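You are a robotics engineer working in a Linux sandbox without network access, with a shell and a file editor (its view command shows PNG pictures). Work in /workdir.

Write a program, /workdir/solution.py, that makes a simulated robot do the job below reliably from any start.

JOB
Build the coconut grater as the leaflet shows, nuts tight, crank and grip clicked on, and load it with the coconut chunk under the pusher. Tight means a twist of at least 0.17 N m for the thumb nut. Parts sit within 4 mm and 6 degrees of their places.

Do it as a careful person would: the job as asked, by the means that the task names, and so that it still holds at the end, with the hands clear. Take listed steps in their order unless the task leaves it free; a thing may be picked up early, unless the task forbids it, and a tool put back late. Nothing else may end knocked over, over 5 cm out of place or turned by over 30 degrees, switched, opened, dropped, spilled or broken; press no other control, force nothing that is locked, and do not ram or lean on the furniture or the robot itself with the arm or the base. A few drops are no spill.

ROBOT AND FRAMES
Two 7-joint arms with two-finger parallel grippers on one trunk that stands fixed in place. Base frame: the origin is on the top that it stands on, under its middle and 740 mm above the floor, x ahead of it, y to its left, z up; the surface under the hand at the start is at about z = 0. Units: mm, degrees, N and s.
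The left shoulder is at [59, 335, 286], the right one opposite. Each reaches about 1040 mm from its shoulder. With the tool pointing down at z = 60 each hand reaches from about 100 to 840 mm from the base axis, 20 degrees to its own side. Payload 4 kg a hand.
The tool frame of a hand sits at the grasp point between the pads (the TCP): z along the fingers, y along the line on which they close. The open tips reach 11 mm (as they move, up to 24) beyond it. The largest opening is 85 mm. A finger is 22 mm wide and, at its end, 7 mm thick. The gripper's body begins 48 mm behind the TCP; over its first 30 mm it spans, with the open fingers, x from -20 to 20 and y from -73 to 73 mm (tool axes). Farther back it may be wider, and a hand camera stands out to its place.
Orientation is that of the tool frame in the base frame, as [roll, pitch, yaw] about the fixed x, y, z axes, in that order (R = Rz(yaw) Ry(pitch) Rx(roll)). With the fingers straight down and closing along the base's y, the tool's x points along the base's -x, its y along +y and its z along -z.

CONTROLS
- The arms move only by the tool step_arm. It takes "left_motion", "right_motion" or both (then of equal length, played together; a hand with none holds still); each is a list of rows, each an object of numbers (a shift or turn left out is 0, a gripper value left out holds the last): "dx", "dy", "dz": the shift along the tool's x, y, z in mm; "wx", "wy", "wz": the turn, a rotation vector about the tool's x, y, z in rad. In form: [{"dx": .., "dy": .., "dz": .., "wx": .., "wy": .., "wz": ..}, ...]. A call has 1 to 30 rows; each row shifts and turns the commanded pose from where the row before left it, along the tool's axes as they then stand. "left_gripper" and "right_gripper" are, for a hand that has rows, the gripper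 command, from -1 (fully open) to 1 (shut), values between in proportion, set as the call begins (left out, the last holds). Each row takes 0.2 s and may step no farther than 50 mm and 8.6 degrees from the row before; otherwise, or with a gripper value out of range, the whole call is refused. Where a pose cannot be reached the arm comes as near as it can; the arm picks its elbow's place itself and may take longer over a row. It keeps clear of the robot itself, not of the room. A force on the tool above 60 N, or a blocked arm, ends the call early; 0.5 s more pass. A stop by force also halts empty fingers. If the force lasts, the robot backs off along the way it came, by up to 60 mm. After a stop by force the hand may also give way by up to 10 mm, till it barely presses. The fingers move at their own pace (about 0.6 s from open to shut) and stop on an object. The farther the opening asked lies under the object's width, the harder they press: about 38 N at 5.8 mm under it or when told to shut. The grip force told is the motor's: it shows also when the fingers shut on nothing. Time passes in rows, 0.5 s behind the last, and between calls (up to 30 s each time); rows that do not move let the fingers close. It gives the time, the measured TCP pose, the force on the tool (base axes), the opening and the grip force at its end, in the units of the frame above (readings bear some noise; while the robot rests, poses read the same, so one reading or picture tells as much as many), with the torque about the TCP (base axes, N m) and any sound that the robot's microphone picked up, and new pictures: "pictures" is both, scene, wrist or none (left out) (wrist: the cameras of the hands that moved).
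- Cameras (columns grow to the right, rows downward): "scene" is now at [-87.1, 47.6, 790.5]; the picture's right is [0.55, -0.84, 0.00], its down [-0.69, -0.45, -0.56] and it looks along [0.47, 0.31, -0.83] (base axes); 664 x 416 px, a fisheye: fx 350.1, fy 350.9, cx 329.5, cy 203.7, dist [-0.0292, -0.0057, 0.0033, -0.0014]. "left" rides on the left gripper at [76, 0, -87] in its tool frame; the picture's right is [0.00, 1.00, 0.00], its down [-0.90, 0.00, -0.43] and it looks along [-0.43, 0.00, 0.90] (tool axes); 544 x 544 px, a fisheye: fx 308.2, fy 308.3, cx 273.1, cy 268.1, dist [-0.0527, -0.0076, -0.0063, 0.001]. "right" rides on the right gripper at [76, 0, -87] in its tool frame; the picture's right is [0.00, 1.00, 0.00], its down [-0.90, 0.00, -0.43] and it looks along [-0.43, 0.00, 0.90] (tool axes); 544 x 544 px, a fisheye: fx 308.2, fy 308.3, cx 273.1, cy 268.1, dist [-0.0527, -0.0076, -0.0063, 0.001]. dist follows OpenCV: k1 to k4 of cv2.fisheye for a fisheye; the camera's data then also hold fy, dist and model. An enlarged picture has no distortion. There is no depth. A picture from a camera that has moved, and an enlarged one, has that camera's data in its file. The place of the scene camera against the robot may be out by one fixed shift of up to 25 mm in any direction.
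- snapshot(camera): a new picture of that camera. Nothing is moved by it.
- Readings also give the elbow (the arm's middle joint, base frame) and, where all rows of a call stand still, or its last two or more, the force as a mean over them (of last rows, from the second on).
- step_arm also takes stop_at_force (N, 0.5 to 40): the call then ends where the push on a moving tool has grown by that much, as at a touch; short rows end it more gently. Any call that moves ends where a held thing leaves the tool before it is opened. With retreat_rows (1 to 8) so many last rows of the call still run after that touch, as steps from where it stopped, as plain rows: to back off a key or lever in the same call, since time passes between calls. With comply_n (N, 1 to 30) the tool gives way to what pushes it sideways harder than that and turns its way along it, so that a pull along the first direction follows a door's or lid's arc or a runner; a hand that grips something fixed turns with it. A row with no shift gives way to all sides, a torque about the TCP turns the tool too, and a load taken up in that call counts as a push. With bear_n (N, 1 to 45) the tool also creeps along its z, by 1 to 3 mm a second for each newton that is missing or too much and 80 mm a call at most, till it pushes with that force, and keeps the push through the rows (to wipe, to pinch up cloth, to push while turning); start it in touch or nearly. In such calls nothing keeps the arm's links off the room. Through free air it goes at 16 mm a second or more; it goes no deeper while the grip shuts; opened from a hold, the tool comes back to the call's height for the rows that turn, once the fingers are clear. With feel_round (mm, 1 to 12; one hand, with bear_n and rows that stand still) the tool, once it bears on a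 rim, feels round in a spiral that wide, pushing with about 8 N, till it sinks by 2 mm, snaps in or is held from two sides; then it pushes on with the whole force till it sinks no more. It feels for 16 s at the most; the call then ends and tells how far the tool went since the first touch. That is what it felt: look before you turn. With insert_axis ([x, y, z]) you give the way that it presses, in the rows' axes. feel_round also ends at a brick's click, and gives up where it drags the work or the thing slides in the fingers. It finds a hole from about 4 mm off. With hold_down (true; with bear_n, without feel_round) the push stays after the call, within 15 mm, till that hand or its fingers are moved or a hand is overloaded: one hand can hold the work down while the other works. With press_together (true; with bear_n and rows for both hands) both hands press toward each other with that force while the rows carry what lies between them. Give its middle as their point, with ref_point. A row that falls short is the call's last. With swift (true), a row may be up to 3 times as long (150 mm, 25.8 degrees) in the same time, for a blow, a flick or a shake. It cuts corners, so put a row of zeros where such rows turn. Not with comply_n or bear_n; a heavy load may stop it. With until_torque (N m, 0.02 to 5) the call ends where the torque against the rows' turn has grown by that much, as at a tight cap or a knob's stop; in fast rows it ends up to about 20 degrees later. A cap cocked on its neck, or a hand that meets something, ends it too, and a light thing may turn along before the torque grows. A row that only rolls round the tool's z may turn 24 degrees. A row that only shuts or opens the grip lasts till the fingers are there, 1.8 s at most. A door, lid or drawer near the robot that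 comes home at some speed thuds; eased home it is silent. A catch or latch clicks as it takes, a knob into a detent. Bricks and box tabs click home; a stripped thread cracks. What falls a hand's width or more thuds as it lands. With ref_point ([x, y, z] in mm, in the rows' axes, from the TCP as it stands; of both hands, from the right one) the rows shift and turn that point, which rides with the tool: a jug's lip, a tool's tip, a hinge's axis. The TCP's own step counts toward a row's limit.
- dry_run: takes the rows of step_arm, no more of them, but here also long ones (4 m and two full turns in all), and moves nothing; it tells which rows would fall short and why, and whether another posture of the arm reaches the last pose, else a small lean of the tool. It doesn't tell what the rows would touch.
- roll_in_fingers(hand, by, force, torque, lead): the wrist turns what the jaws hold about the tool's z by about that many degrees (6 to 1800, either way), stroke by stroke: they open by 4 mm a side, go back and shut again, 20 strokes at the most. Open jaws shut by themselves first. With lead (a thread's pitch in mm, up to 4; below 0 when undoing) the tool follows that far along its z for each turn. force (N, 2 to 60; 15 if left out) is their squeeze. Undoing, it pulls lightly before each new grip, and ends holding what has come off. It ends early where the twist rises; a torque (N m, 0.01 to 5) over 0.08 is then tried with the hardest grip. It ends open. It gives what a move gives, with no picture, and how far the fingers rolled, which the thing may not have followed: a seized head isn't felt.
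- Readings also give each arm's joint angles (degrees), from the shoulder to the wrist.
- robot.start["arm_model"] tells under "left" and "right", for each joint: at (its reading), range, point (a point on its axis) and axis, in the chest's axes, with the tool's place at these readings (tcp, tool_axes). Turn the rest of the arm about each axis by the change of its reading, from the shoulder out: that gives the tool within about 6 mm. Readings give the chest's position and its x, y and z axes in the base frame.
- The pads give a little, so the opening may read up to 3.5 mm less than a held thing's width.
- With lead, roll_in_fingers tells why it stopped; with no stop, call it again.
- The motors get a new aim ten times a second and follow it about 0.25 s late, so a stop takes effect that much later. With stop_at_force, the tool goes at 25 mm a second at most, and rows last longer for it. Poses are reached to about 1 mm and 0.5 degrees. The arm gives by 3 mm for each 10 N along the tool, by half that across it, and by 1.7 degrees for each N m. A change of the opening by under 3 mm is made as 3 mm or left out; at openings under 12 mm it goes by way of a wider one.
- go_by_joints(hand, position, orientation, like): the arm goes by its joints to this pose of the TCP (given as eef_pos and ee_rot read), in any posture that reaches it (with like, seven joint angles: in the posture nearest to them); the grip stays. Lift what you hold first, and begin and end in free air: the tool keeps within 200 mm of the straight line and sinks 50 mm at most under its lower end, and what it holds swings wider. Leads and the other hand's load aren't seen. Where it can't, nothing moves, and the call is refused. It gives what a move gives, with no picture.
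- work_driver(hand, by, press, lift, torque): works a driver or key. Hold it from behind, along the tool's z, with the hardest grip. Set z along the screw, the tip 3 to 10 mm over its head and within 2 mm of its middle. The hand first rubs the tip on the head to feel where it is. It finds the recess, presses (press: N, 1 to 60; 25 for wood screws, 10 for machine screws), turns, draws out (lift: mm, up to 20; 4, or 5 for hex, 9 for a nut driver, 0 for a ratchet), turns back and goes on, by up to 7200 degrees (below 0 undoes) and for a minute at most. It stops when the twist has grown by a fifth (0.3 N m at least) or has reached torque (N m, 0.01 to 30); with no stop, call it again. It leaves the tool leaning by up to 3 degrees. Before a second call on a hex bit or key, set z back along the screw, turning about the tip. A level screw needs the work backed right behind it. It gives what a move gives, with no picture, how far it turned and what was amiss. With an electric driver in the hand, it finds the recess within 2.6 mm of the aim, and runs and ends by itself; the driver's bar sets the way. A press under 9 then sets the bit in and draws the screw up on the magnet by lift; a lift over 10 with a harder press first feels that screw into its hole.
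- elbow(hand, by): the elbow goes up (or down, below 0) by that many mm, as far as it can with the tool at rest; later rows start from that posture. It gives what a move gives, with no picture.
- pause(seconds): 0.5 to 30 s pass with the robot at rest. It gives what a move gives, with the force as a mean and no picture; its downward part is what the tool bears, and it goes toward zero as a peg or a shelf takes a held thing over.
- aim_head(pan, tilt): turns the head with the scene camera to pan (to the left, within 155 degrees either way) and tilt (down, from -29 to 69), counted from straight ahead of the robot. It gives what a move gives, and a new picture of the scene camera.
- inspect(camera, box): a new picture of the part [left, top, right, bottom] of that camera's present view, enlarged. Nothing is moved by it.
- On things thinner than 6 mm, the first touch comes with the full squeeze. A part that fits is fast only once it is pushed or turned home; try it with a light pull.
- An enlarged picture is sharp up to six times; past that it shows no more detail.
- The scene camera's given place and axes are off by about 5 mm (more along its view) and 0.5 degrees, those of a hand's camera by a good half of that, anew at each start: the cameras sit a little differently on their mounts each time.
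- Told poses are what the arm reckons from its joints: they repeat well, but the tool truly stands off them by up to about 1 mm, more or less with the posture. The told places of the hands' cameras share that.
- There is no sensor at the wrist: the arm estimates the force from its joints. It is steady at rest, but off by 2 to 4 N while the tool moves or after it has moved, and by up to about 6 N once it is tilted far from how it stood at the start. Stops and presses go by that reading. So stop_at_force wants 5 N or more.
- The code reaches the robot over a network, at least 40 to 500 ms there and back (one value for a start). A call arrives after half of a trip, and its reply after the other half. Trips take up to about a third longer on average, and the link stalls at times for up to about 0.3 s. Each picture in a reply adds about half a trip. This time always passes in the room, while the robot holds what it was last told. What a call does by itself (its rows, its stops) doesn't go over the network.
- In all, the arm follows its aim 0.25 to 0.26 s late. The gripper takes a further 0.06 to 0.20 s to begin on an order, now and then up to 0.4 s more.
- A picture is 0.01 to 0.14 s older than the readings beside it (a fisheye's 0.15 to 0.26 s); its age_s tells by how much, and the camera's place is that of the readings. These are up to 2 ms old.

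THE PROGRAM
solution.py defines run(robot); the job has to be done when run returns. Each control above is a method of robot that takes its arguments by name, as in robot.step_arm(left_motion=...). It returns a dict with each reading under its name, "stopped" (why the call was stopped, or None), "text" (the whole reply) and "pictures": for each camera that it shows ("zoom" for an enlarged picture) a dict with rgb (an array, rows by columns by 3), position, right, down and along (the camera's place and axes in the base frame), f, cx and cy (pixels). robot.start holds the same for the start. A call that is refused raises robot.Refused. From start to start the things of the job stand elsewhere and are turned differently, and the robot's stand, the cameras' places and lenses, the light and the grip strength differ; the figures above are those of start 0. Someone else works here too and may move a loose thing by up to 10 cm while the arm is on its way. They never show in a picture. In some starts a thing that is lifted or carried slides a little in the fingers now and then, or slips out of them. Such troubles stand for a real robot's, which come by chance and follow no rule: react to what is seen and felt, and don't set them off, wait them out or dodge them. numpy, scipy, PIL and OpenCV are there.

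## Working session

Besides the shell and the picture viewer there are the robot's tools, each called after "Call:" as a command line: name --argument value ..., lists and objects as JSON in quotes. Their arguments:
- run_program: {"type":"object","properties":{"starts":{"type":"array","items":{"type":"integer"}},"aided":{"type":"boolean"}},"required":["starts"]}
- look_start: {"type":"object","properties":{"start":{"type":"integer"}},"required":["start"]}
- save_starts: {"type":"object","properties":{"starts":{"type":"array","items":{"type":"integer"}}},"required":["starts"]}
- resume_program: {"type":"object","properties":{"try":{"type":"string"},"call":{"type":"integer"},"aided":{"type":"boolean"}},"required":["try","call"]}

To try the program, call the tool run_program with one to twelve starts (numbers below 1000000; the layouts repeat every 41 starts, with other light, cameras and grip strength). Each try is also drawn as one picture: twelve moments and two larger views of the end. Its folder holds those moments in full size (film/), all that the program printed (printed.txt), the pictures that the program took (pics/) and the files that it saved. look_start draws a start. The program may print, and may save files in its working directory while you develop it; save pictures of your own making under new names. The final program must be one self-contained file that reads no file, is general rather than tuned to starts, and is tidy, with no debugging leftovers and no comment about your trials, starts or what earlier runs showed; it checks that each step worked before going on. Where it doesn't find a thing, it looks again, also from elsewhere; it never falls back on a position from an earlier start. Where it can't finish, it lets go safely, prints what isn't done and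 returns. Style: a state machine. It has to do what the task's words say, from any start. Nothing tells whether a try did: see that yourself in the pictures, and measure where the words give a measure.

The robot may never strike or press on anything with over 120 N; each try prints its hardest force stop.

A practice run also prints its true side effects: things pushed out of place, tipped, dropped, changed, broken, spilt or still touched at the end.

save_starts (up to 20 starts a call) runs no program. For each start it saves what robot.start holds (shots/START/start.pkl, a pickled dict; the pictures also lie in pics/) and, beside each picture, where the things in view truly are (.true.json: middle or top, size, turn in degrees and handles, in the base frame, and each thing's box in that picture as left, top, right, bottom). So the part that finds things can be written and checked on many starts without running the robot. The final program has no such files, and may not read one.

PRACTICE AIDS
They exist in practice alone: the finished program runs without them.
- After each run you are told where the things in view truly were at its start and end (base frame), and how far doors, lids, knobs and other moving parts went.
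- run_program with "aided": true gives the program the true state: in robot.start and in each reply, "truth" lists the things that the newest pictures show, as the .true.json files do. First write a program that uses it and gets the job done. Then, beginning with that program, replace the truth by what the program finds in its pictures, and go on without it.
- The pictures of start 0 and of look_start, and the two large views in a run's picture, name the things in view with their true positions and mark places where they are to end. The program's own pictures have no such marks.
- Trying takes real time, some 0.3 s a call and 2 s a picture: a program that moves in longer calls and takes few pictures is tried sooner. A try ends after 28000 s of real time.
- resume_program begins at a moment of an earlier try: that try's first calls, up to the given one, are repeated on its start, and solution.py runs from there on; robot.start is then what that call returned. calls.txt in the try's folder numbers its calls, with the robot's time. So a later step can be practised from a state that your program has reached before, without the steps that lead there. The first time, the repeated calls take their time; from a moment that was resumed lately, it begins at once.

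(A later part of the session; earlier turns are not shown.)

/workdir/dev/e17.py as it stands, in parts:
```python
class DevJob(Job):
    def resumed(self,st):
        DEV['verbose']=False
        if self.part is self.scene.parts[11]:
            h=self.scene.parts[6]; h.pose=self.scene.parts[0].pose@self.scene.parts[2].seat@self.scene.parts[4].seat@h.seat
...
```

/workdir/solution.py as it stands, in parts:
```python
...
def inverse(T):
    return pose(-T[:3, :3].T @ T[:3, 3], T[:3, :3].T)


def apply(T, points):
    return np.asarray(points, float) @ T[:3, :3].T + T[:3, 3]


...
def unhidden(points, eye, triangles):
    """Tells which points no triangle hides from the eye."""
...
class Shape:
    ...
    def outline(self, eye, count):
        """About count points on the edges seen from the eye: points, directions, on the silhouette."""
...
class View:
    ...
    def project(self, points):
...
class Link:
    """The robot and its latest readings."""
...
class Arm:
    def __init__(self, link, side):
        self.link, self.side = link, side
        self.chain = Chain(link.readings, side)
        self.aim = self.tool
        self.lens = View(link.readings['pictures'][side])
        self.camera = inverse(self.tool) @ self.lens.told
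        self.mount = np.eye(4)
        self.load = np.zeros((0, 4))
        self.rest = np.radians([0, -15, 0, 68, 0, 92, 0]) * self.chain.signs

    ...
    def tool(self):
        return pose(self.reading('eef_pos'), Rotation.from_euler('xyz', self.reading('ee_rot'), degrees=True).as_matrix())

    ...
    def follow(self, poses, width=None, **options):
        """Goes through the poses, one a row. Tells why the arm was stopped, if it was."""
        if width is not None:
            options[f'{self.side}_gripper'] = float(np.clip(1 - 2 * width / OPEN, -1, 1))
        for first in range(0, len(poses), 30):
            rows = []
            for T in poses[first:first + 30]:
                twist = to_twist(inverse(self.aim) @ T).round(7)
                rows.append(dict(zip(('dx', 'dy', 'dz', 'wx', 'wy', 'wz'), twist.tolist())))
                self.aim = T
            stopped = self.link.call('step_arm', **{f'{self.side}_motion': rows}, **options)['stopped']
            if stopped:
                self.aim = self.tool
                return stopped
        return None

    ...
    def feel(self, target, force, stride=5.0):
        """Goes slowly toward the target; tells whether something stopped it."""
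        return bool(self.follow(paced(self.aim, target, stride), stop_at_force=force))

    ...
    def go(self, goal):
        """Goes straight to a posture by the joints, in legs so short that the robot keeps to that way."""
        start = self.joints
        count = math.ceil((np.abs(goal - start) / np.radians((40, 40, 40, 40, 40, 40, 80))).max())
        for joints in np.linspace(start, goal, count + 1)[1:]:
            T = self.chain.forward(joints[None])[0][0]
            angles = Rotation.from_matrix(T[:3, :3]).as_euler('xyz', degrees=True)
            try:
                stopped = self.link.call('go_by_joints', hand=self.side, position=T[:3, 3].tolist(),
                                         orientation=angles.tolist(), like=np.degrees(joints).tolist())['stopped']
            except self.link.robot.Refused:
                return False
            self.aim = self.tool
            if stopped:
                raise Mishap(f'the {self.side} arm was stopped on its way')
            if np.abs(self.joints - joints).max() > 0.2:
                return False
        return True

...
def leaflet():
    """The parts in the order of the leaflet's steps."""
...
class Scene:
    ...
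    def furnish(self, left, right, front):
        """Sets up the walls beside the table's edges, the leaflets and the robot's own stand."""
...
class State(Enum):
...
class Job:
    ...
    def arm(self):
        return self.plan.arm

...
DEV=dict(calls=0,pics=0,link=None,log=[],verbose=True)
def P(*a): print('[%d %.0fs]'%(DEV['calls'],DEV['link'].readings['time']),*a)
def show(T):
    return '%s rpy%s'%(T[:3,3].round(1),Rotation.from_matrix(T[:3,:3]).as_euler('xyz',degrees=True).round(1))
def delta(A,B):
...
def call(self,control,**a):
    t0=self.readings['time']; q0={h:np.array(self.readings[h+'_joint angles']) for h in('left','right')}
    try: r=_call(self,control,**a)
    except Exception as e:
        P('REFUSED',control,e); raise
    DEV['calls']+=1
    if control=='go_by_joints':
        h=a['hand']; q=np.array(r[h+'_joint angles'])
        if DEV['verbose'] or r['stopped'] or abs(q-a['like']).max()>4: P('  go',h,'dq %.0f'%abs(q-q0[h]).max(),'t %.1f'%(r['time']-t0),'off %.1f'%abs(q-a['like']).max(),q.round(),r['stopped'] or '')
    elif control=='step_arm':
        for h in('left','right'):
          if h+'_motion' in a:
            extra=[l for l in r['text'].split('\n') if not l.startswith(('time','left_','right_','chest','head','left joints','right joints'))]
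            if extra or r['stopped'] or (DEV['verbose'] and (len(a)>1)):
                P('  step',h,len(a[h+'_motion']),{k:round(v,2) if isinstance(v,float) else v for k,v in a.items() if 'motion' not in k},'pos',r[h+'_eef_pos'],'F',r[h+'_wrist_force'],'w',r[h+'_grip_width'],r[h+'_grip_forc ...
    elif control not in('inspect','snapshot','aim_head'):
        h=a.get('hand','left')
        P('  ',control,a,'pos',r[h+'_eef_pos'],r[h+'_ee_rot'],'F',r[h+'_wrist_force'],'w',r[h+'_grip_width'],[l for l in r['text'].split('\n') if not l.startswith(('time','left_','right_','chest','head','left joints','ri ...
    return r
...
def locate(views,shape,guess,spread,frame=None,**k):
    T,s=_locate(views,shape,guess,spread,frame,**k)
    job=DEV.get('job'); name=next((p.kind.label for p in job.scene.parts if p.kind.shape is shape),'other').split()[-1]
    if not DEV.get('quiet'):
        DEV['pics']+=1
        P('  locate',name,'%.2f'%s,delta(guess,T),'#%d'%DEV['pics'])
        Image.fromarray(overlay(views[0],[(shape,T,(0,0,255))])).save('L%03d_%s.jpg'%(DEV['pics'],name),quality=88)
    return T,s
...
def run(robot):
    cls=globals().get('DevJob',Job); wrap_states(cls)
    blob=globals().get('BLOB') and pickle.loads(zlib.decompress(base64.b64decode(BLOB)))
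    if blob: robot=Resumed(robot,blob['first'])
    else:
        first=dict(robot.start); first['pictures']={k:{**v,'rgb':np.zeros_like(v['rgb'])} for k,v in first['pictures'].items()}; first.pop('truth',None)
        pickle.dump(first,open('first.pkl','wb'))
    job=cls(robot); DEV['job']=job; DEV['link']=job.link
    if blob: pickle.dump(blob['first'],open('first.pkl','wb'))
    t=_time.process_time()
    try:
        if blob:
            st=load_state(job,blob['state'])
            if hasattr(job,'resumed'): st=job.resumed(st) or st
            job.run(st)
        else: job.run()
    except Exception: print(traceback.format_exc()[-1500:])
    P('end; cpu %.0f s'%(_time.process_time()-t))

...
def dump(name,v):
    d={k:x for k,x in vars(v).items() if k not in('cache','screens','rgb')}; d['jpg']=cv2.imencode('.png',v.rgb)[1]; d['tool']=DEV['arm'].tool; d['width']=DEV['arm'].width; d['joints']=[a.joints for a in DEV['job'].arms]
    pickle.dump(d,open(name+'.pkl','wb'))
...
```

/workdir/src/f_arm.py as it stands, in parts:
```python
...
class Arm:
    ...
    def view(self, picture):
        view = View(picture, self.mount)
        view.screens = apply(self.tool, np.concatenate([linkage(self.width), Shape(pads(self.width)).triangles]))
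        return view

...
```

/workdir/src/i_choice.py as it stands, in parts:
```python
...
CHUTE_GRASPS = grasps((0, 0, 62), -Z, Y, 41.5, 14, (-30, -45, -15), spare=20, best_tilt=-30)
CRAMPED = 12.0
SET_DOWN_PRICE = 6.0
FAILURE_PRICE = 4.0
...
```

```bash
cd /workdir; cat > dev/hook.py <<'E'

# ================= dev hook =================
import pickle, base64, traceback, time as _time, zlib, io
from PIL import Image
np.set_printoptions(precision=1,suppress=True,linewidth=200)
DEV=dict(calls=0,pics=0,link=None,verbose=False,truth={},quiet=False)
LOG=open('log.txt','w',buffering=1)
def P(*a): print('[%d %.0fs]'%(DEV['calls'],DEV['link'].readings['time']),*a,file=LOG)
_print=print
def print(*a,**k):
    if k: return _print(*a,**k)
    _print('[%d]'%DEV['calls'],*a); P('!!',*a)
def show(T):
    return '%s rpy%s'%(T[:3,3].round(1),Rotation.from_matrix(T[:3,:3]).as_euler('xyz',degrees=True).round(1))
def delta(A,B):
    return 'd%s r%s'%((B[:3,3]-A[:3,3]).round(1),np.degrees(Rotation.from_matrix(B[:3,:3]@A[:3,:3].T).as_rotvec()).round(1))
_call=Link.call
def call(self,control,**a):
    t0=self.readings['time']; q0={h:np.array(self.readings[h+'_joint angles']) for h in('left','right')}
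    try: r=_call(self,control,**a)
    except Exception as e:
        P('REFUSED',control,str(e)[:150]); raise
    DEV['calls']+=1
    extra=[l[:90] for l in r['text'].split('\n') if not l.startswith(('time','left_','right_','chest','head','left joints','right joints','truth'))]
    if control=='go_by_joints':
        h=a['hand']; q=np.array(r[h+'_joint angles'])
        if DEV['verbose'] or r['stopped'] or abs(q-a['like']).max()>4 or 'heard' in r['text']: P('  go',h,'dq %.0f'%abs(q-q0[h]).max(),'off %.1f'%abs(q-a['like']).max(),q.round(),r[h+'_eef_pos'],extra)
    elif control=='step_arm':
        for h in('left','right'):
          if h+'_motion' in a:
            if extra or r['stopped'] or DEV['verbose'] or 'stop_at_force' in a or DEV['state'] in('CLICK','STEADY') or (DEV['state']=='GRASP' and r[h+'_grip_force']>3):
                P('  step',h,len(a[h+'_motion']),{k[-7:]:round(v,2) if isinstance(v,float) else v for k,v in a.items() if 'motion' not in k},r[h+'_eef_pos'],'F',r[h+'_wrist_force'],'w',r[h+'_grip_width'],r[h+'_grip_force'],extra or '')
    elif control not in('inspect','snapshot','aim_head'):
        h=a.get('hand','left')
        P('  ',control,'pos',r[h+'_eef_pos'],r[h+'_ee_rot'],'w',r[h+'_grip_width'],extra)
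    return r
Link.call=call
def overlay(view,items):
    im=view.rgb.copy()
    for shape,T,col in items:
        p,_,s=shape.outline(apply(inverse(T),view.eye),700); w=apply(T,p); w=w[unhidden(w,view.eye,view.screens)]
        for u in view.project(w):
            if 0<=u[0]<im.shape[1]-1 and 0<=u[1]<im.shape[0]-1: im[int(round(u[1])),int(round(u[0]))]=col
    return im
_locate=locate
def near_truth(name,mid):
    ts=[t for t in DEV['link'].readings.get('truth',[]) if t['name'].endswith(name) and 'top' not in t['name'] and 'mill' not in t['name']]
    if not ts: return ''
    t=min(ts,key=lambda t:np.linalg.norm(t['centre']-mid)); return 'err%s y%s t%s'%((mid-t['centre']).round(1),t.get('yaw'),t.get('tilt'))
def locate(views,shape,guess,spread,frame=None,**k):
    T,s=_locate(views,shape,guess,spread,frame,**k)
    job=DEV.get('job'); name=next((p.kind.label for p in job.scene.parts if p.kind.shape is shape),'group').split()[-1]
    if not DEV['quiet']:
        DEV['pics']+=1
        P('  locate',name,'%.2f'%s,delta(guess,T),near_truth(name,apply(T,shape.middle)),'#%d'%DEV['pics'])
        Image.fromarray(overlay(views[0],[(shape,T,(0,0,255))])).save('L%03d_%s.jpg'%(DEV['pics'],name),quality=85)
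    return T,s
_recognise=recognise
def recognise(view,blob,wanted):
    DEV['quiet']=True; s=_recognise(view,blob,wanted); DEV['quiet']=False; DEV['pics']+=1
    name=s.kind.label.split()[-1] if s else 'none'
    P('  blob',blob.mean(0)[:2].round(),len(blob),name,'%.2f'%s.merit if s else '',near_truth(name,s.middle) if s else '','#%d'%DEV['pics'])
    Image.fromarray(overlay(view,[(s.kind.shape,s.pose,(0,0,255))] if s else [])).save('R%03d_%s.jpg'%(DEV['pics'],name),quality=80)
    return s
_preference=preference
def preference(*a):
    v=_preference(*a); P('  preference %.0f'%v); return v
_merit_of=merit_of
def merit_of(*a):
    v=_merit_of(*a)
    if not DEV['quiet']: P('  merit %.2f'%v)
    return v
def fixed(job):
    d={('cls',k):v for k,v in globals().items() if isinstance(v,type)}
    d['link',]=job.link
    for a in job.arms: d['chain',a.side]=a.chain; d['lens',a.side]=a.lens
    for p in job.scene.parts:
        d['kind',p.kind.label]=p.kind
        for i,g in enumerate(p.kind.grasps): d['grasp',p.kind.label,i]=g
    for i,g in enumerate(CHUTE_GRASPS): d['chute',i]=g
    return d
def save_state(job,state):
    ids={id(v):k for k,v in fixed(job).items()}
    class Pk(pickle.Pickler):
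        def persistent_id(s,o): return repr(ids[id(o)]) if id(o) in ids else None
    b=io.BytesIO(); Pk(b,2).dump(dict(state=state.name,calls=DEV['calls'],job=vars(job),heard=job.link.heard))
    open('state_%04d_%s.pkl'%(DEV['calls'],state.name),'wb').write(zlib.compress(b.getvalue()))
def load_state(job,data):
    objs={repr(k):v for k,v in fixed(job).items()}
    class Up(pickle.Unpickler):
        def persistent_load(s,k): return objs[k]
    d=Up(io.BytesIO(zlib.decompress(data))).load(); vars(job).update(d['job']); DEV['calls']=d['calls']; job.link.heard=d['heard']
    for p,q in zip(job.scene.parts,leaflet()):
        for k in('seat','travel','play','turns'): setattr(p,k,getattr(q,k))
    return State[d['state']]
def wrap_states(cls):
    for st in State:
        n=st.name.lower()
        if hasattr(cls,n):
            def make(f,st):
                def g(self):
                    DEV['state']=st.name
                    if st.name in('CHOOSE','GRASP','CARRY','ALIGN','INSERT','SCREW','CLICK','VERIFY','RECOVER','STEADY','SEARCH','FINISH'): save_state(self,st)
                    pl=self.plan
                    P(st.name,self.part.kind.label if self.part and st.name not in('CHOOSE','STUDY','SEARCH') else '',
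                      '%s %.1f %s'%(pl.arm.side,pl.price,pl.arm.tool[:3,2].round(2).tolist()) if st.name in('GRASP','ALIGN','SET_DOWN') else '')
                    if DEV.get('stop') and DEV['stop'](self,st): return State.DONE
                    return f(self)
                return g
            setattr(cls,n,make(getattr(cls,n),st))
class Resumed:
    def __init__(s,robot,first):
        s.__dict__['r']=robot; s.__dict__['start']={**first,**robot.start,'pictures':first['pictures']}
    def __getattr__(s,n): return getattr(s.r,n)
def run(robot):
    cls=globals().get('DevJob',Job); wrap_states(cls)
    blob=globals().get('BLOB') and pickle.loads(zlib.decompress(base64.b64decode(BLOB)))
    if blob: robot=Resumed(robot,blob['first'])
    else:
        first=dict(robot.start); first['pictures']={k:{**v,'rgb':np.zeros_like(v['rgb'])} for k,v in first['pictures'].items()}; first.pop('truth',None)
        pickle.dump(first,open('first.pkl','wb'))
    job=cls(robot); DEV['job']=job; DEV['link']=job.link
    if blob: pickle.dump(blob['first'],open('first.pkl','wb'))
    t=_time.process_time()
    try:
        if blob:
            st=load_state(job,blob['state'])
            if hasattr(job,'resumed'): st=job.resumed(st) or st
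            job.run(st)
        else: job.run()
    except Exception: print(traceback.format_exc()[-900:])
    P('end; cpu %.0f s'%(_time.process_time()-t))
E
cat > dev/build.py <<'E'
"""build.py [dev|exp.py] [run:start:call[:STATE]]  -> solution.py ; no args = final program"""
import sys,glob,pickle,base64,zlib
src=''.join(open(f).read() for f in sorted(glob.glob('/workdir/src/*.py')))
args=sys.argv[1:]
if args:
    src+=open('/workdir/dev/hook.py').read()
    for a in args:
        if a.endswith('.py'): src+='\n'+open('/workdir/dev/'+a).read()
        elif ':' in a:
            r,s,c,*st=a.split(':'); d=glob.glob(f'/workdir/runs/{int(r):03d}_start{s}')[0]
            f=sorted(glob.glob(f'{d}/state_{int(c):04d}_{st[0] if st else "*"}.pkl'))[0]; print(f)
            blob=dict(first=pickle.load(open(d+'/first.pkl','rb')),state=open(f,'rb').read())
            src+='\nBLOB=%r\n'%base64.b64encode(zlib.compress(pickle.dumps(blob))).decode()
compile(src,'solution.py','exec')
open('/workdir/solution.py','w').write(src); print(len(src.split('\n')),'lines')
E
python3 dev/build.py dev; python3 -m pyflakes solution.py 2>&1 | head; mkdir -p /tmp/w; cd /tmp/w; OMP_NUM_THREADS=1 python3 - <<'E'
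exec(open('/workdir/solution.py').read())
class R:
    class Refused(Exception): pass
    start=pickle.load(open('/workdir/shots/0/start.pkl','rb'))
job=Job(R); DEV['job']=job; DEV['link']=job.link
job.scene.furnish(np.linspace(-400,450,300),np.full(300,490.))
save_state(job,State.CHOOSE); import os; print(os.path.getsize('state_0000_CHOOSE.pkl'))
print(load_state(Job(R),open('state_0000_CHOOSE.pkl','rb').read()))
E
cd /workdir
```

```text
2553 lines
python3.13: No module named pyflakes
[0] 7178
[0] State.CHOOSE
```

Call:
run_program --starts '[0,1,4,7,9,12]' --aided true

```text
start 0: the program ran to its end; ended at 1620 s after 487 calls; force stops 0; side effects: none; picture: runs/039_start0/film.png
truly, at the start (base frame, mm): green grater base middle [435.0, 199.0, 23.0], turned -91.0 degrees; white catch bowl middle [437.0, 444.0, 21.0], turned -155.0 degrees; square post middle [529.0, 353.0, 51.0], turned 112.0 degrees; lock pin middle [160.0, 156.0, 9.0], turned 180.0 degrees; drum cradle middle [295.0, 297.0, 35.0], turned 20.0 degrees; grater drum middle [388.0, -48.0, 46.0], turned 17.0 degrees; feed hood middle [261.0, 448.0, 39.0], turned 123.0 degrees; coconut chunk middle [531.0, 202.0, 12.0], turned -72.0 degrees; wooden pusher middle [465.0, 2.0, 35.0], turned 171.0 degrees; thumb nut middle [304.0, -87.0, 12.0], turned -47.0 degrees; thumb nut middle [367.0, 57.0, 12.0], turned -145.0 degrees; grater crank middle [289.0, 26.0, 11.0], turned 54.0 degrees; crank grip middle [188.0, -9.0, 11.0], turned 24.0 degrees; brass top nut middle [380.0, -170.0, 11.0], turned -90.0 degrees; rusty cone middle [450.0, -170.0, 26.0], turned -90.0 degrees; scrap tin middle [260.0, -205.0, 11.0], turned -90.0 degrees
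truly, at the end (base frame, mm): green grater base middle [435.0, 199.0, 23.0], turned -91.0 degrees; white catch bowl middle [437.0, 234.0, 37.0], turned -159.0 degrees; square post middle [434.0, 160.0, 67.0], turned 88.0 degrees; lock pin middle [425.0, 160.0, 32.0], turned -91.0 degrees; drum cradle middle [136.0, 163.0, 38.0], turned -90.0 degrees; grater drum middle [388.0, -48.0, 46.0], turned 17.0 degrees; feed hood middle [261.0, 448.0, 39.0], turned 123.0 degrees; coconut chunk middle [531.0, 202.0, 12.0], turned -72.0 degrees; wooden pusher middle [465.0, 2.0, 35.0], turned 171.0 degrees; thumb nut middle [304.0, -87.0, 12.0], turned -47.0 degrees; thumb nut middle [367.0, 57.0, 12.0], turned -145.0 degrees; grater crank middle [289.0, 26.0, 11.0], turned 54.0 degrees; crank grip middle [188.0, -9.0, 11.0], turned 24.0 degrees
[137] lift: the right arm did not get through
[178] align: the post is not where it was
[487] Not done: drum cradle, grater drum, feed hood, thumb nut, thumb nut, crank, crank grip, coconut chunk, pusher

start 1: the program ran to its end; ended at 1986 s after 601 calls; force stops 0; side effects: none; picture: runs/039_start1/film.png
truly, at the start (base frame, mm): green grater base middle [414.0, 63.0, 23.0], turned -166.0 degrees; white catch bowl middle [353.0, 243.0, 21.0], turned -175.0 degrees; square post middle [300.0, 346.0, 51.0], turned 13.0 degrees; lock pin middle [151.0, -42.0, 9.0], turned -177.0 degrees; drum cradle middle [181.0, 214.0, 35.0], turned 38.0 degrees; grater drum middle [355.0, -92.0, 46.0], turned -169.0 degrees; feed hood middle [245.0, 20.0, 39.0], turned -170.0 degrees; coconut chunk middle [250.0, 387.0, 12.0], turned 4.0 degrees; wooden pusher middle [123.0, -185.0, 35.0], turned -170.0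 degrees; thumb nut middle [200.0, -121.0, 12.0], turned -80.0 degrees; thumb nut middle [471.0, -165.0, 12.0], turned -122.0 degrees; grater crank middle [384.0, -192.0, 11.0], turned -64.0 degrees; crank grip middle [456.0, 214.0, 11.0], turned 84.0 degrees; coconut grater leaflet middle [634.0, 130.0, 133.0], turned -90.0 degrees; rusty cone middle [400.0, -270.0, 26.0], turned -90.0 degrees; brass top nut middle [330.0, -270.0, 11.0], turned -90.0 degrees
truly, at the end (base frame, mm): green grater base middle [414.0, 63.0, 23.0], turned -166.0 degrees; white catch bowl middle [446.0, 72.0, 37.0], turned 168.0 degrees; square post middle [375.0, 53.0, 67.0], turned -166.0 degrees; lock pin middle [373.0, 61.0, 32.0], turned -166.0 degrees; drum cradle middle [116.0, 163.0, 38.0], turned -90.0 degrees; grater drum middle [355.0, -92.0, 46.0], turned -169.0 degrees; feed hood middle [245.0, 20.0, 39.0], turned -170.0 degrees; coconut chunk middle [250.0, 387.0, 12.0], turned 4.0 degrees; wooden pusher middle [123.0, -185.0, 35.0], turned -170.0 degrees; thumb nut middle [200.0, -121.0, 12.0], turned -80.0 degrees; thumb nut middle [471.0, -165.0, 12.0], turned -122.0 degrees; grater crank middle [384.0, -192.0, 11.0], turned -64.0 degrees; crank grip middle [456.0, 214.0, 11.0], turned 84.0 degrees
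[166] align: the post is not where it was
[601] Not done: drum cradle, grater drum, feed hood, thumb nut, thumb nut, crank, crank grip, coconut chunk, pusher

start 4: the program ran to its end; ended at 1138 s after 347 calls; force stops 0; side effects: none; picture: runs/039_start4/film.png
truly, at the start (base frame, mm): green grater base middle [380.0, 103.0, 23.0], turned -99.0 degrees; white catch bowl middle [443.0, 368.0, 21.0], turned -52.0 degrees; square post middle [492.0, 186.0, 51.0], turned 59.0 degrees; lock pin middle [113.0, 11.0, 9.0], turned 125.0 degrees; drum cradle middle [220.0, 270.0, 35.0], turned -57.0 degrees; grater drum middle [477.0, -56.0, 46.0], turned 115.0 degrees; feed hood middle [295.0, 450.0, 39.0], turned 88.0 degrees; coconut chunk middle [386.0, 262.0, 12.0], turned -153.0 degrees; wooden pusher middle [198.0, 46.0, 35.0], turned 12.0 degrees; thumb nut middle [173.0, 109.0, 12.0], turned -69.0 degrees; thumb nut middle [272.0, -161.0, 12.0], turned -31.0 degrees; grater crank middle [362.0, -114.0, 11.0], turned 123.0 degrees; crank grip middle [194.0, -149.0, 11.0], turned 92.0 degrees; rusty cone middle [400.0, -220.0, 26.0], turned -90.0 degrees; brass top nut middle [330.0, -220.0, 11.0], turned -90.0 degrees; coconut grater leaflet middle [634.0, 180.0, 133.0], turned -90.0 degrees
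truly, at the end (base frame, mm): green grater base middle [380.0, 103.0, 23.0], turned -99.0 degrees; white catch bowl middle [387.0, 135.0, 37.0], turned -62.0 degrees; square post middle [374.0, 64.0, 67.0], turned 81.0 degrees; lock pin middle [366.0, 66.0, 32.0], turned -99.0 degrees; drum cradle middle [61.0, 162.0, 38.0], turned -90.0 degrees; grater drum middle [477.0, -56.0, 46.0], turned 115.0 degrees; feed hood middle [295.0, 450.0, 39.0], turned 88.0 degrees; coconut chunk middle [386.0, 262.0, 12.0], turned -153.0 degrees; wooden pusher middle [198.0, 46.0, 35.0], turned 12.0 degrees; thumb nut middle [173.0, 109.0, 12.0], turned -69.0 degrees; thumb nut middle [272.0, -161.0, 12.0], turned -31.0 degrees; grater crank middle [362.0, -114.0, 11.0], turned 123.0 degrees; crank grip middle [194.0, -149.0, 11.0], turned 92.0 degrees
[157] align: the post is not where it was
[347] Not done: drum cradle, grater drum, feed hood, thumb nut, thumb nut, crank, crank grip, coconut chunk, pusher

start 7: the program ran to its end; ended at 2068 s after 633 calls; force stops 0; side effects: none; picture: runs/039_start7/film.png
truly, at the start (base frame, mm): green grater base middle [424.0, 295.0, 23.0], turned -92.0 degrees; white catch bowl middle [347.0, 577.0, 21.0], turned -54.0 degrees; square post middle [263.0, 319.0, 51.0], turned -142.0 degrees; lock pin middle [363.0, 163.0, 9.0], turned 108.0 degrees; drum cradle middle [510.0, 527.0, 35.0], turned -155.0 degrees; grater drum middle [544.0, 338.0, 46.0], turned 84.0 degrees; feed hood middle [214.0, 467.0, 39.0], turned 153.0 degrees; coconut chunk middle [356.0, 463.0, 12.0], turned -132.0 degrees; wooden pusher middle [493.0, 125.0, 35.0], turned 88.0 degrees; thumb nut middle [385.0, -19.0,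 12.0], turned 71.0 degrees; thumb nut middle [267.0, 185.0, 12.0], turned 80.0 degrees; grater crank middle [396.0, 81.0, 11.0], turned 9.0 degrees; crank grip middle [96.0, 115.0, 11.0], turned -63.0 degrees; rusty cone middle [450.0, -70.0, 26.0], turned -90.0 degrees; brass top nut middle [380.0, -70.0, 11.0], turned -90.0 degrees; pimento mill middle [400.0, -180.0, 81.0], turned -90.0 degrees
truly, at the end (base frame, mm): green grater base middle [424.0, 295.0, 23.0], turned -92.0 degrees; white catch bowl middle [425.0, 328.0, 37.0], turned 5.0 degrees; square post middle [423.0, 256.0, 67.0], turned -92.0 degrees; lock pin middle [414.0, 256.0, 32.0], turned -92.0 degrees; drum cradle middle [226.0, 73.0, 38.0], turned -45.0 degrees; grater drum middle [544.0, 338.0, 46.0], turned 84.0 degrees; feed hood middle [214.0, 467.0, 39.0], turned 153.0 degrees; coconut chunk middle [356.0, 463.0, 12.0], turned -132.0 degrees; wooden pusher middle [493.0, 125.0, 35.0], turned 88.0 degrees; thumb nut middle [385.0, -19.0, 12.0], turned 71.0 degrees; thumb nut middle [267.0, 185.0, 12.0], turned 80.0 degrees; grater crank middle [396.0, 81.0, 11.0], turned 9.0 degrees; crank grip middle [96.0, 115.0, 11.0], turned -63.0 degrees
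[162] align: the post is not where it was
[633] Not done: drum cradle, grater drum, feed hood, thumb nut, thumb nut, crank, crank grip, coconut chunk, pusher

start 9: the program ran to its end; ended at 721 s after 294 calls; force stops 0; side effects: none; picture: runs/039_start9/film.png
truly, at the start (base frame, mm): green grater base middle [417.0, 136.0, 23.0], turned -11.0 degrees; white catch bowl middle [446.0, 320.0, 21.0], turned -109.0 degrees; square post middle [245.0, 276.0, 51.0], turned -48.0 degrees; lock pin middle [217.0, -51.0, 9.0], turned -180.0 degrees; drum cradle middle [135.0, 206.0, 35.0], turned 3.0 degrees; grater drum middle [437.0, -180.0, 46.0], turned -152.0 degrees; feed hood middle [260.0, 378.0, 39.0], turned -131.0 degrees; coconut chunk middle [264.0, 23.0, 12.0], turned 111.0 degrees; wooden pusher middle [413.0, -105.0, 35.0], turned -9.0 degrees; thumb nut middle [334.0, -72.0, 12.0], turned 131.0 degrees; thumb nut middle [380.0, 15.0, 12.0], turned 21.0 degrees; grater crank middle [260.0, 173.0, 11.0], turned -103.0 degrees; crank grip middle [283.0, -122.0, 11.0], turned -166.0 degrees; coconut grater leaflet middle [634.0, 130.0, 133.0], turned -90.0 degrees; rusty cone middle [400.0, -270.0, 26.0], turned -90.0 degrees; brass top nut middle [330.0, -270.0, 11.0], turned -90.0 degrees
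truly, at the end (base frame, mm): green grater base middle [388.0, 158.0, 23.0], turned -31.0 degrees; white catch bowl middle [361.0, 174.0, 37.0], turned -49.0 degrees; square post middle [422.0, 138.0, 67.0], turned -31.0 degrees; lock pin middle [219.0, -102.0, 9.0], turned 177.0 degrees; drum cradle middle [135.0, 206.0, 35.0], turned 3.0 degrees; grater drum middle [437.0, -180.0, 46.0], turned -152.0 degrees; feed hood middle [260.0, 378.0, 39.0], turned -131.0 degrees; coconut chunk middle [244.0, 89.0, 12.0], turned 89.0 degrees; wooden pusher middle [441.0, -72.0, 35.0], turned 0.0 degrees; thumb nut middle [316.0, -55.0, 12.0], turned 131.0 degrees; thumb nut middle [424.0, 324.0, 12.0], turned 51.0 degrees; grater crank middle [153.0, 55.0, 11.0], turned -41.0 degrees; crank grip middle [302.0, -165.0, 11.0], turned -49.0 degrees
[184] lift: the right arm did not get through
[294] Not done: lock pin, drum cradle, grater drum, feed hood, thumb nut, thumb nut, crank, crank grip, coconut chunk, pusher

start 12: the program ran to its end; ended at 1765 s after 490 calls; force stops 0; side effects: none; picture: runs/039_start12/film.png
truly, at the start (base frame, mm): green grater base middle [427.0, 108.0, 23.0], turned -91.0 degrees; white catch bowl middle [455.0, 369.0, 21.0], turned -97.0 degrees; square post middle [167.0, 254.0, 51.0], turned 115.0 degrees; lock pin middle [237.0, 237.0, 9.0], turned 58.0 degrees; drum cradle middle [400.0, 272.0, 35.0], turned -85.0 degrees; grater drum middle [230.0, 83.0, 46.0], turned 47.0 degrees; feed hood middle [313.0, 383.0, 39.0], turned -94.0 degrees; coconut chunk middle [286.0, 150.0, 12.0], turned -177.0 degrees; wooden pusher middle [544.0, 51.0, 35.0], turned -9.0 degrees; thumb nut middle [329.0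, 58.0, 12.0], turned -63.0 degrees; thumb nut middle [125.0, 100.0, 12.0], turned -174.0 degrees; grater crank middle [426.0, -93.0, 11.0], turned 77.0 degrees; crank grip middle [305.0, -81.0, 11.0], turned -170.0 degrees; brass top nut middle [380.0, -220.0, 11.0], turned -90.0 degrees; rusty cone middle [450.0, -220.0, 26.0], turned -90.0 degrees; coconut grater leaflet middle [684.0, 180.0, 133.0], turned -90.0 degrees
truly, at the end (base frame, mm): green grater base middle [427.0, 108.0, 23.0], turned -91.0 degrees; white catch bowl middle [428.0, 142.0, 37.0], turned -7.0 degrees; square post middle [427.0, 68.0, 67.0], turned 89.0 degrees; lock pin middle [418.0, 68.0, 32.0], turned -91.0 degrees; drum cradle middle [209.0, 253.0, 38.0], turned -90.0 degrees; grater drum middle [230.0, 83.0, 46.0], turned 47.0 degrees; feed hood middle [313.0, 383.0, 39.0], turned -94.0 degrees; coconut chunk middle [286.0, 150.0, 12.0], turned -177.0 degrees; wooden pusher middle [544.0, 51.0, 35.0], turned -9.0 degrees; thumb nut middle [344.0, 56.0, 11.0], turned -62.0 degrees; thumb nut middle [125.0, 100.0, 12.0], turned -174.0 degrees; grater crank middle [426.0, -93.0, 11.0], turned 77.0 degrees; crank grip middle [305.0, -81.0, 11.0], turned -170.0 degrees
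[124] insert: the post stopped 3 mm short of its seat
[154] insert: the lock pin stopped 54 mm short of its seat
[165] insert: the lock pin stopped 55 mm short of its seat
[197] align: the post is not where it was
[490] Not done: drum cradle, grater drum, feed hood, thumb nut, thumb nut, crank, crank grip, coconut chunk, pusher
```

```bash
cd /workdir; cat > dev/lg.sh <<'E'
#!/bin/bash
# lg.sh run start from to
awk -v a=$3 -v b=$4 '{c=substr($1,2)+0; if(c>=a&&c<=b) print}' /workdir/runs/$(printf %03d $1)_start$2/log.txt | sed -e 's/np.float64//g' -e 's/  */ /g' -e "s/stopped in row \([0-9]*\) ([a-z]* hand): /stop\1 /" -e 's/the force on the tool changed by as much as was asked.*/force/' | cut -c1-${5:-170}
E
chmod +x dev/lg.sh; dev/lg.sh 39 0 0 185
```

```text
[0 0s] START 
[6 19s] locate group 0.81 d[1.2 1.4 2.4] r[ 0. -0. 0.] #1
[7 19s] locate group 0.86 d[-2. -1. 0.] r[0. 0.1 0.1] #2
[9 19s] SURVEY 
[11 28s] go left dq 67 off 4.2 [ -1. -18. -1. 105. 4. 98. -135.] [215.1, 348.9, 395.5] []
[13 28s] blob [304. 294.] 1070 cradle 1.02 err[ 0.8 0.9 -0.1] y20.0 t0 #3
[14 28s] blob [261. 454.] 923 hood 1.14 err[ 0.4 1. -0.1] y123.0 t0 #4
[15 28s] blob [160. 162.] 156 pin 1.03 err[0.5 0.3 0. ] y180.0 t0 #5
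[16 28s] blob [249. 493.] 58 chunk 0.51 err[-275.9 283.7 -0.2] y-72.0 t0 #6
[17 28s] blob [272. 369.] 39 chunk 0.52 err[-257.7 159.9 -0.2] y-72.0 t0 #7
[18 28s] blob [ 77. 387.] 26 grip 0.24 err[-126.4 408.3 0.5] y24.0 t88 #8
[20 58s] go left dq 45 off 4.1 [ 5. 0. 5. 90. 4. 85. -46.] [399.5, 349.9, 395.7] []
[22 58s] blob [435. 196.] 3037 base 1.21 err[-0.2 -0.5 -1. ] y-91.0 t0 #9
[23 58s] blob [436. 451.] 945 bowl 1.05 err[-0.5 -0.4 -0.4] y-155.0 t0 #10
[24 58s] blob [542. 359.] 339 post 1.09 err[-0.1 -0.6 -0.7] y112.0 t0 #11
[25 58s] blob [536. 204.] 80 chunk 1.02 err[-0. -0.2 -0.3] y-72.0 t0 #12
[26 58s] blob [531. 383.] 36 chunk 0.49 err[ 8.8 173.2 -0.2] y-72.0 t0 #13
[27 58s] blob [284. 365.] 31 grip 0.76 err[ 96.5 359.7 0.5] y24.0 t88 #14
[28 58s] blob [311. 339.] 28 chunk 0.37 err[-221.8 132.8 -0.2] y-72.0 t0 #15
[29 96s] go left dq 72 off 5.8 [13. 3. -5. 88. -3. 84. 27.] [399.6, 201.5, 395.0] []
[31 96s] blob [384. -63.] 495 drum 1.00 err[-1.9 0.8 0. ] y17.0 t0 #16
[32 96s] blob [278. 27.] 262 crank 1.02 err[-1.7 0.8 -0.7] y54.0 t88 #17
[33 96s] blob [466. 3.] 158 pusher 1.05 err[-1.6 0.7 -0.4] y171.0 t0 #18
[34 96s] blob [367. 60.] 127 nut 1.02 err[-1.3 0.7 -0.2] y-145.0 t0 #19
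[38 118s] blob [189. -8.] 145 grip 1.00 err[0.5 2. 0.4] y24.0 t88 #20
[39 118s] blob [-14. 325.] 10 none #21
[42 125s] blob [ 264. -209.] 1399 crank 0.65 err[ 6. -228. -0.6] y54.0 t88 #22
[43 125s] blob [ 381. -170.] 114 nut 0.75 err[ 68.9 -78.8 -0.1] y-47.0 t0 #23
[44 125s] blob [308. -87.] 102 nut 1.11 err[-0.6 2.5 -0.1] y-47.0 t0 #24
[47 139s] blob [ 395. -302.] 2553 crank 0.60 err[ 123.8 -262.6 -0.7] y54.0 t88 #25
[48 139s] blob [ 251. -210.] 1399 crank 0.64 err[ -63.6 -227.1 -0.7] y54.0 t88 #26
[49 139s] blob [ 450. -170.] 125 chunk 0.57 err[ -80.8 -372.5 -0.2] y-72.0 t0 #27
[50 139s] blob [ 378. -170.] 99 nut 0.76 err[ 77.4 -78.9 -0.1] y-47.0 t0 #28
[55 170s] blob [ 401. -274.] 2571 crank 0.79 err[ 154.2 -290.6 -0.7] y54.0 t88 #29
[56 170s] blob [ 254. -203.] 1546 crank 0.73 err[ -26.8 -271.7 -0.7] y54.0 t88 #30
[57 170s] blob [ 383. -407.] 275 pin 0.50 err[ 229.7 -565.4 0. ] y180.0 t0 #31
[58 170s] blob [ 263. -354.] 202 grip 0.45 err[ 81.8 -340.6 0.5] y24.0 t88 #32
[59 170s] blob [ 381. -169.] 96 nut 0.61 err[ 77.6 -88. -0.1] y-47.0 t0 #33
[63 209s] blob [ 419. -285.] 2564 chunk 0.46 err[-171.6 -527.9 -0.2] y-72.0 t0 #34
[64 209s] blob [ 262. -201.] 1442 crank 0.75 err[ -31.5 -196.4 -0.7] y54.0 t88 #35
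[65 209s] blob [ 390. -407.] 334 chunk 0.51 err[-115.3 -606. -0.2] y-72.0 t0 #36
[66 209s] blob [ 271. -352.] 156 chunk 0.51 err[-262.9 -554.6 -0.2] y-72.0 t0 #37
[67 209s] blob [ 381. -169.] 124 nut 0.77 err[ 68.7 -84.8 -0.1] y-47.0 t0 #38
[68 209s] blob [ -9. -449.] 19 post 0.25 err[-522.8 -804.8 -0.5] y112.0 t0 #39
[68 209s] CHOOSE 
[68 209s] STUDY 
[69 243s] go right dq 28 off 5.2 [ 6. 4. -25. 98. -4. 71. -120.] [366.2, -119.0, 341.0] []
[71 246s] locate base 0.80 d[-0.2 1.4 0.3] r[0. 0. 0.1] err[-0.4 0.9 -0.7] y-91.0 t0 #40
[71 246s] merit 1.14
[71 246s] CHOOSE 
[71 246s] STUDY 
[74 254s] locate cradle 0.89 d[ 0.1 -1.3 0. ] r[0. 0. 0.] err[ 1. -0.4 -0.1] y20.0 t0 #41
[74 254s] locate cradle 0.71 d[ 0.2 -1.3 -0.1] r[0. 0. 0.] err[ 1. -0.4 -0.2] y20.0 t0 #42
[74 254s] merit 1.18
[74 254s] merit 0.94
[74 254s] preference 101
[74 254s] CHOOSE 
[74 254s] STUDY 
[77 260s] locate hood 0.84 d[-1.2 -2.1 -0.1] r[0. 0. 0.1] err[-0.7 -1.1 -0.2] y123.0 t0 #43
[77 260s] locate hood 0.96 d[-1.1 -2.1 -0.1] r[0. 0. 0.1] err[-0.7 -1.1 -0.2] y123.0 t0 #44
[77 260s] merit 1.16
[77 260s] merit 1.33
[77 260s] preference -35
[77 260s] CHOOSE 
[77 260s] STUDY 
[80 265s] locate post 0.91 d[ 0.6 -2.3 -0.4] r[0. 0. 0.1] err[ 0.5 -2.8 -1.1] y112.0 t0 #45
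[80 265s] locate post 0.95 d[ 0.6 -2.3 -0.4] r[0. 0. 0.1] err[ 0.5 -2.8 -1.1] y112.0 t0 #46
[80 265s] merit 1.07
[80 265s] merit 1.11
[80 265s] preference -31
[80 265s] CHOOSE 
[80 265s] APPROACH catch bowl 
[86 286s] GRASP catch bowl left 1.7 [-0.17, 0.0, -0.99]
[88 288s] locate bowl 0.56 d[-0.4 1.2 -0.3] r[0. 0. 0.] err[-0.9 0.8 -0.6] y-155.0 t0 #47
[90 290s] locate bowl 0.57 d[-0.1 0. 0. ] r[0. 0. 0.] err[-1. 0.8 -0.6] y-155.0 t0 #48
[91 292s] step left 9 {'t_force': 10} [478.0, 444.8, 50.2] F [-0.1, 2.1, 1.7] w 22.1 0.0 
[92 294s] step left 3 {'gripper': 1.0} [477.9, 444.9, 50.2] F [-0.5, 1.7, 2.1] w 5.3 36.3 
[92 294s] LIFT catch bowl 
[94 298s] CARRY catch bowl 
[95 298s] locate bowl 0.73 d[ 0. 1. -0.3] r[-0.2 -0.1 -0.3] err[-0.8 0.9 -0.8] y-156.0 t1 #49
[96 301s] ALIGN catch bowl left 0.3 [-0.17, 0.0, -0.99]
[97 301s] locate base 0.80 d[-0.5 0.9 0.3] r[ 0. 0. -0.2] err[-1. 1.9 -0.4] y-91.0 t0 #50
[98 301s] locate bowl 0.88 d[0. 0. 0.2] r[0.2 0. 0. ] err[-1.2 0.6 -0.7] y-157.0 t1 #51
[98 301s] locate base 0.82 d[ 0.1 -0.4 -0. ] r[0. 0. 0.1] err[-0.9 1.5 -0.5] y-91.0 t0 #52
[98 301s] INSERT catch bowl 
[100 305s] step left 5 {'t_force': 8} [477.9, 232.5, 66.2] F [-1.1, -0.5, 5.0] w 5.3 35.6 
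[100 305s] RELEASE catch bowl 
[104 311s] VERIFY catch bowl 
[105 311s] locate bowl 0.58 d[0.8 1.7 0.4] r[0. 0.4 0. ] err[-1.3 1.2 -0.7] y-159.0 t0 #53
[105 311s] CHOOSE 
[105 311s] APPROACH post 
[106 313s] GRASP post left 0.4 [-0.0, -0.0, -1.0]
[108 315s] locate post 0.96 d[-1.3 3.3 -0. ] r[ 0. 0. -0.3] err[-0.8 0.5 -1.1] y112.0 t0 #54
[110 317s] locate post 0.93 d[-0. -0.1 0. ] r[ 0. 0. -0.1] err[-0.8 0.4 -1.1] y112.0 t0 #55
[111 320s] step left 9 {'t_force': 10} [528.0, 353.4, 86.1] F [-2.8, -0.7, 1.8] w 42.1 0.1 
[112 321s] step left 3 {'gripper': 1.0} [527.9, 353.5, 86.0] F [-2.6, -0.7, 1.9] w 28.1 37.8 
[112 321s] LIFT post 
[114 325s] CARRY post 
[115 325s] locate post 0.99 d[-0.3 -0.1 -0.4] r[ 0.2 -0.3 0.2] err[-1.2 0.3 -0.3] y112.0 t1 #56
[116 327s] ALIGN post left 0.3 [-0.01, 0.0, -1.0]
[117 327s] locate base 0.80 d[0.2 0.7 0.2] r[0. 0. 0.1] err[-0.7 2.3 -0.2] y-91.0 t0 #57
[118 327s] locate post 0.97 d[ 0.4 0.6 -0.1] r[-0.1 0. 0.1] err[-0.3 0.7 -0.8] y89.0 t0 #58
[118 327s] locate base 0.87 d[-0.2 -0. 0. ] r[ 0.1 0. -0. ] err[-0.8 2.2 -0.2] y-91.0 t0 #59
[118 327s] INSERT post 
[120 333s] step left 12 {'t_force': 8} [433.8, 160.9, 102.2] F [-2.4, 1.1, 4.1] w 28.1 38.0 
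[120 333s] RELEASE post 
[124 339s] VERIFY post 
[125 339s] locate post 0.89 d[0. 0.5 0.7] r[ 0.3 0. -0.8] err[-0.5 1.3 -1. ] y88.0 t0 #60
[125 339s] CHOOSE 
[125 339s] APPROACH lock pin 
[127 346s] go right dq 14 off 7.9 [ 10. -1. -12. 72. 4. 84. -0.] [457.4, -189.7, 530.5] []
[129 350s] GRASP lock pin right 4.7 [0.0, 0.0, -1.0]
[131 352s] locate pin 0.91 d[-0. -2.3 -0. ] r[0. 0. 0.1] err[ 0.6 -2. -0. ] y180.0 t0 #61
[133 354s] locate pin 0.86 d[-0.1 -0.2 -0.1] r[0. 0. 0.8] err[ 0.7 -2.2 -0.1] y180.0 t0 #62
[134 357s] step right 10 {'t_force': 10} [160.0, 182.6, 26.2] F [-0.6, -0.9, -1.2] w 32.0 0.1 
[135 359s] step right 3 {'gripper': 1.0} [160.0, 182.7, 26.4] F [-0.6, -1.0, -0.8] w 17.9 37.8 
[135 359s] LIFT lock pin 
[137 363s] step right 9 {} [161.3, 182.4, 174.1] F [-0.3, -1.0, -0.7] w 0.0 28.6 ['heard: thud', 'stop6 the held thing left the tool; the commanded pose is now the']
[137 363s] !! lift: the right arm did not get through
[137 363s] RECOVER lock pin 
[139 367s] step right 8 {'t_force': 25} [161.5, 182.7, 210.1] F [0.4, -0.3, -1.3] w 32.0 0.0 
[139 367s] CHOOSE 
[139 367s] SEARCH 
[142 369s] blob [159. 164.] 108 pin 1.17 err[ 1.1 -2.6 -0. ] y180.0 t0 #63
[143 369s] blob [ -3. 315.] 29 pin 0.34 err[-157.3 167.7 26.5] y180.0 t0 #64
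[143 369s] CHOOSE 
[143 369s] APPROACH lock pin 
[144 373s] GRASP lock pin right 3.3 [-0.0, 0.0, -1.0]
[146 374s] locate pin 0.92 d[-1.3 -0.2 -0.1] r[ 0. 0. -1.3] err[-0.5 -2.8 -0.1] y180.0 t0 #65
[148 376s] locate pin 0.89 d[-0.1 0.1 -0. ] r[ 0. 0. -0.] err[-0.6 -2.8 -0.2] y180.0 t0 #66
[149 379s] step right 10 {'t_force': 10} [159.8, 182.2, 26.9] F [0.4, 0.2, 1.0] w 32.0 0.2 
[150 381s] step right 3 {'gripper': 1.0} [159.8, 182.1, 26.7] F [0.3, 0.0, 0.2] w 17.9 38.1 
[150 381s] LIFT lock pin 
[152 386s] CARRY lock pin 
[153 386s] locate pin 0.93 d[-0.1 -0.4 -0.4] r[ 0.7 -0.1 0.2] err[ 0.6 -3.5 -1.2] y179.0 t0 #67
[155 393s] ALIGN lock pin right 2.1 [0.01, 0.01, -1.0]
[156 393s] locate base 0.70 d[ 0.3 -1.7 -0.1] r[ 0. -0. 0.1] err[-0.5 0.5 -0.4] y-91.0 t0 #68
[157 393s] locate pin 0.77 d[-0.2 -0.2 -1.4] r[ 0.2 1.6 -0.3] err[ 2.9 -0.8 -0.7] y-92.0 t2 #69
[157 393s] locate base 0.69 d[0.2 0.1 0. ] r[ 0. 0. -0.] err[-0.3 0.7 -0.3] y-91.0 t0 #70
[157 393s] INSERT lock pin 
[159 400s] step right 18 {'t_force': 8} [399.2, 160.6, 50.0] F [-1.1, -0.6, -0.4] w 17.9 38.3 
[159 400s] RELEASE lock pin 
[163 406s] VERIFY lock pin 
[164 406s] locate pin 0.75 d[-1.1 -0.4 -0.4] r[-4.4 0.4 -0.8] err[ 1.9 -0.9 -2.2] y-91.0 t3 #71
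[164 406s] CHOOSE 
[164 406s] APPROACH drum cradle 
[165 411s] GRASP drum cradle right 1.6 [0.0, -0.0, -1.0]
[167 412s] locate cradle 0.86 d[-0.4 -0.6 -0.2] r[0. 0. 0.] err[ 0.5 -1. -0.3] y20.0 t0 #72
[169 415s] locate cradle 0.87 d[-0.2 -0.4 -0. ] r[0. 0. 0.] err[ 0.3 -1.4 -0.4] y20.0 t0 #73
[170 418s] step right 10 {'t_force': 10} [295.3, 295.9, 33.6] F [-0.2, -0.6, -0.1] w 72.0 0.0 
[171 419s] step right 3 {'gripper': 1.0} [295.4, 296.0, 34.0] F [-0.1, -0.6, -0.1] w 55.9 37.9 
[171 419s] LIFT drum cradle 
[173 424s] CARRY drum cradle 
[174 424s] locate cradle 0.85 d[ 0.2 -0.3 -0.5] r[-0.2 -0.2 0.2] err[ 0.6 -2.2 -0.9] y20.0 t0 #74
[176 431s] ALIGN drum cradle right 0.6 [0.01, 0.01, -1.0]
[177 431s] locate base 0.76 d[ 0. -1.4 -0.1] r[-0. 0. 0.2] err[-0.3 -0.7 -0.4] y-91.0 t0 #75
[178 431s] locate cradle 0.74 d[-0.4 -0.2 -0.6] r[ 0. -0. 0.2] err[-1.4 -0.9 0. ] y-92.0 t1 #76
[178 431s] locate post 0.00 d[0. 0. 0.] r[-0. 0. 0.] err[ 0.2 -1.8 -1.9] y88.0 t0 #77
[178 431s] locate post 0.00 d[0. 0. 0.] r[ 0. -0. -0.] err[ 0.3 -1.6 -1.2] y88.0 t0 #78
[178 431s] !! align: the post is not where it was
[178 431s] RECOVER drum cradle 
[178 431s] CARRY drum cradle 
[179 431s] locate cradle 0.79 d[-0. -0. -0.6] r[ 0.2 -0.3 0.1] err[-1.6 -1.1 -0.6] y-92.0 t1 #79
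[180 438s] SET_DOWN drum cradle right 6.7 [-0.65, 0.0, -0.76]
[181 438s] locate cradle 0.80 d[ 0. -0.4 -0.1] r[ 0. 0.2 -0. ] err[-1.8 -0.5 1. ] y-90.0 t41 #80
[183 443s] step right 7 {'t_force': 7} [136.0, 163.0, 38.7] F [1.9, -1.1, -0.1] w 55.9 37.7 ['stop7 force
```

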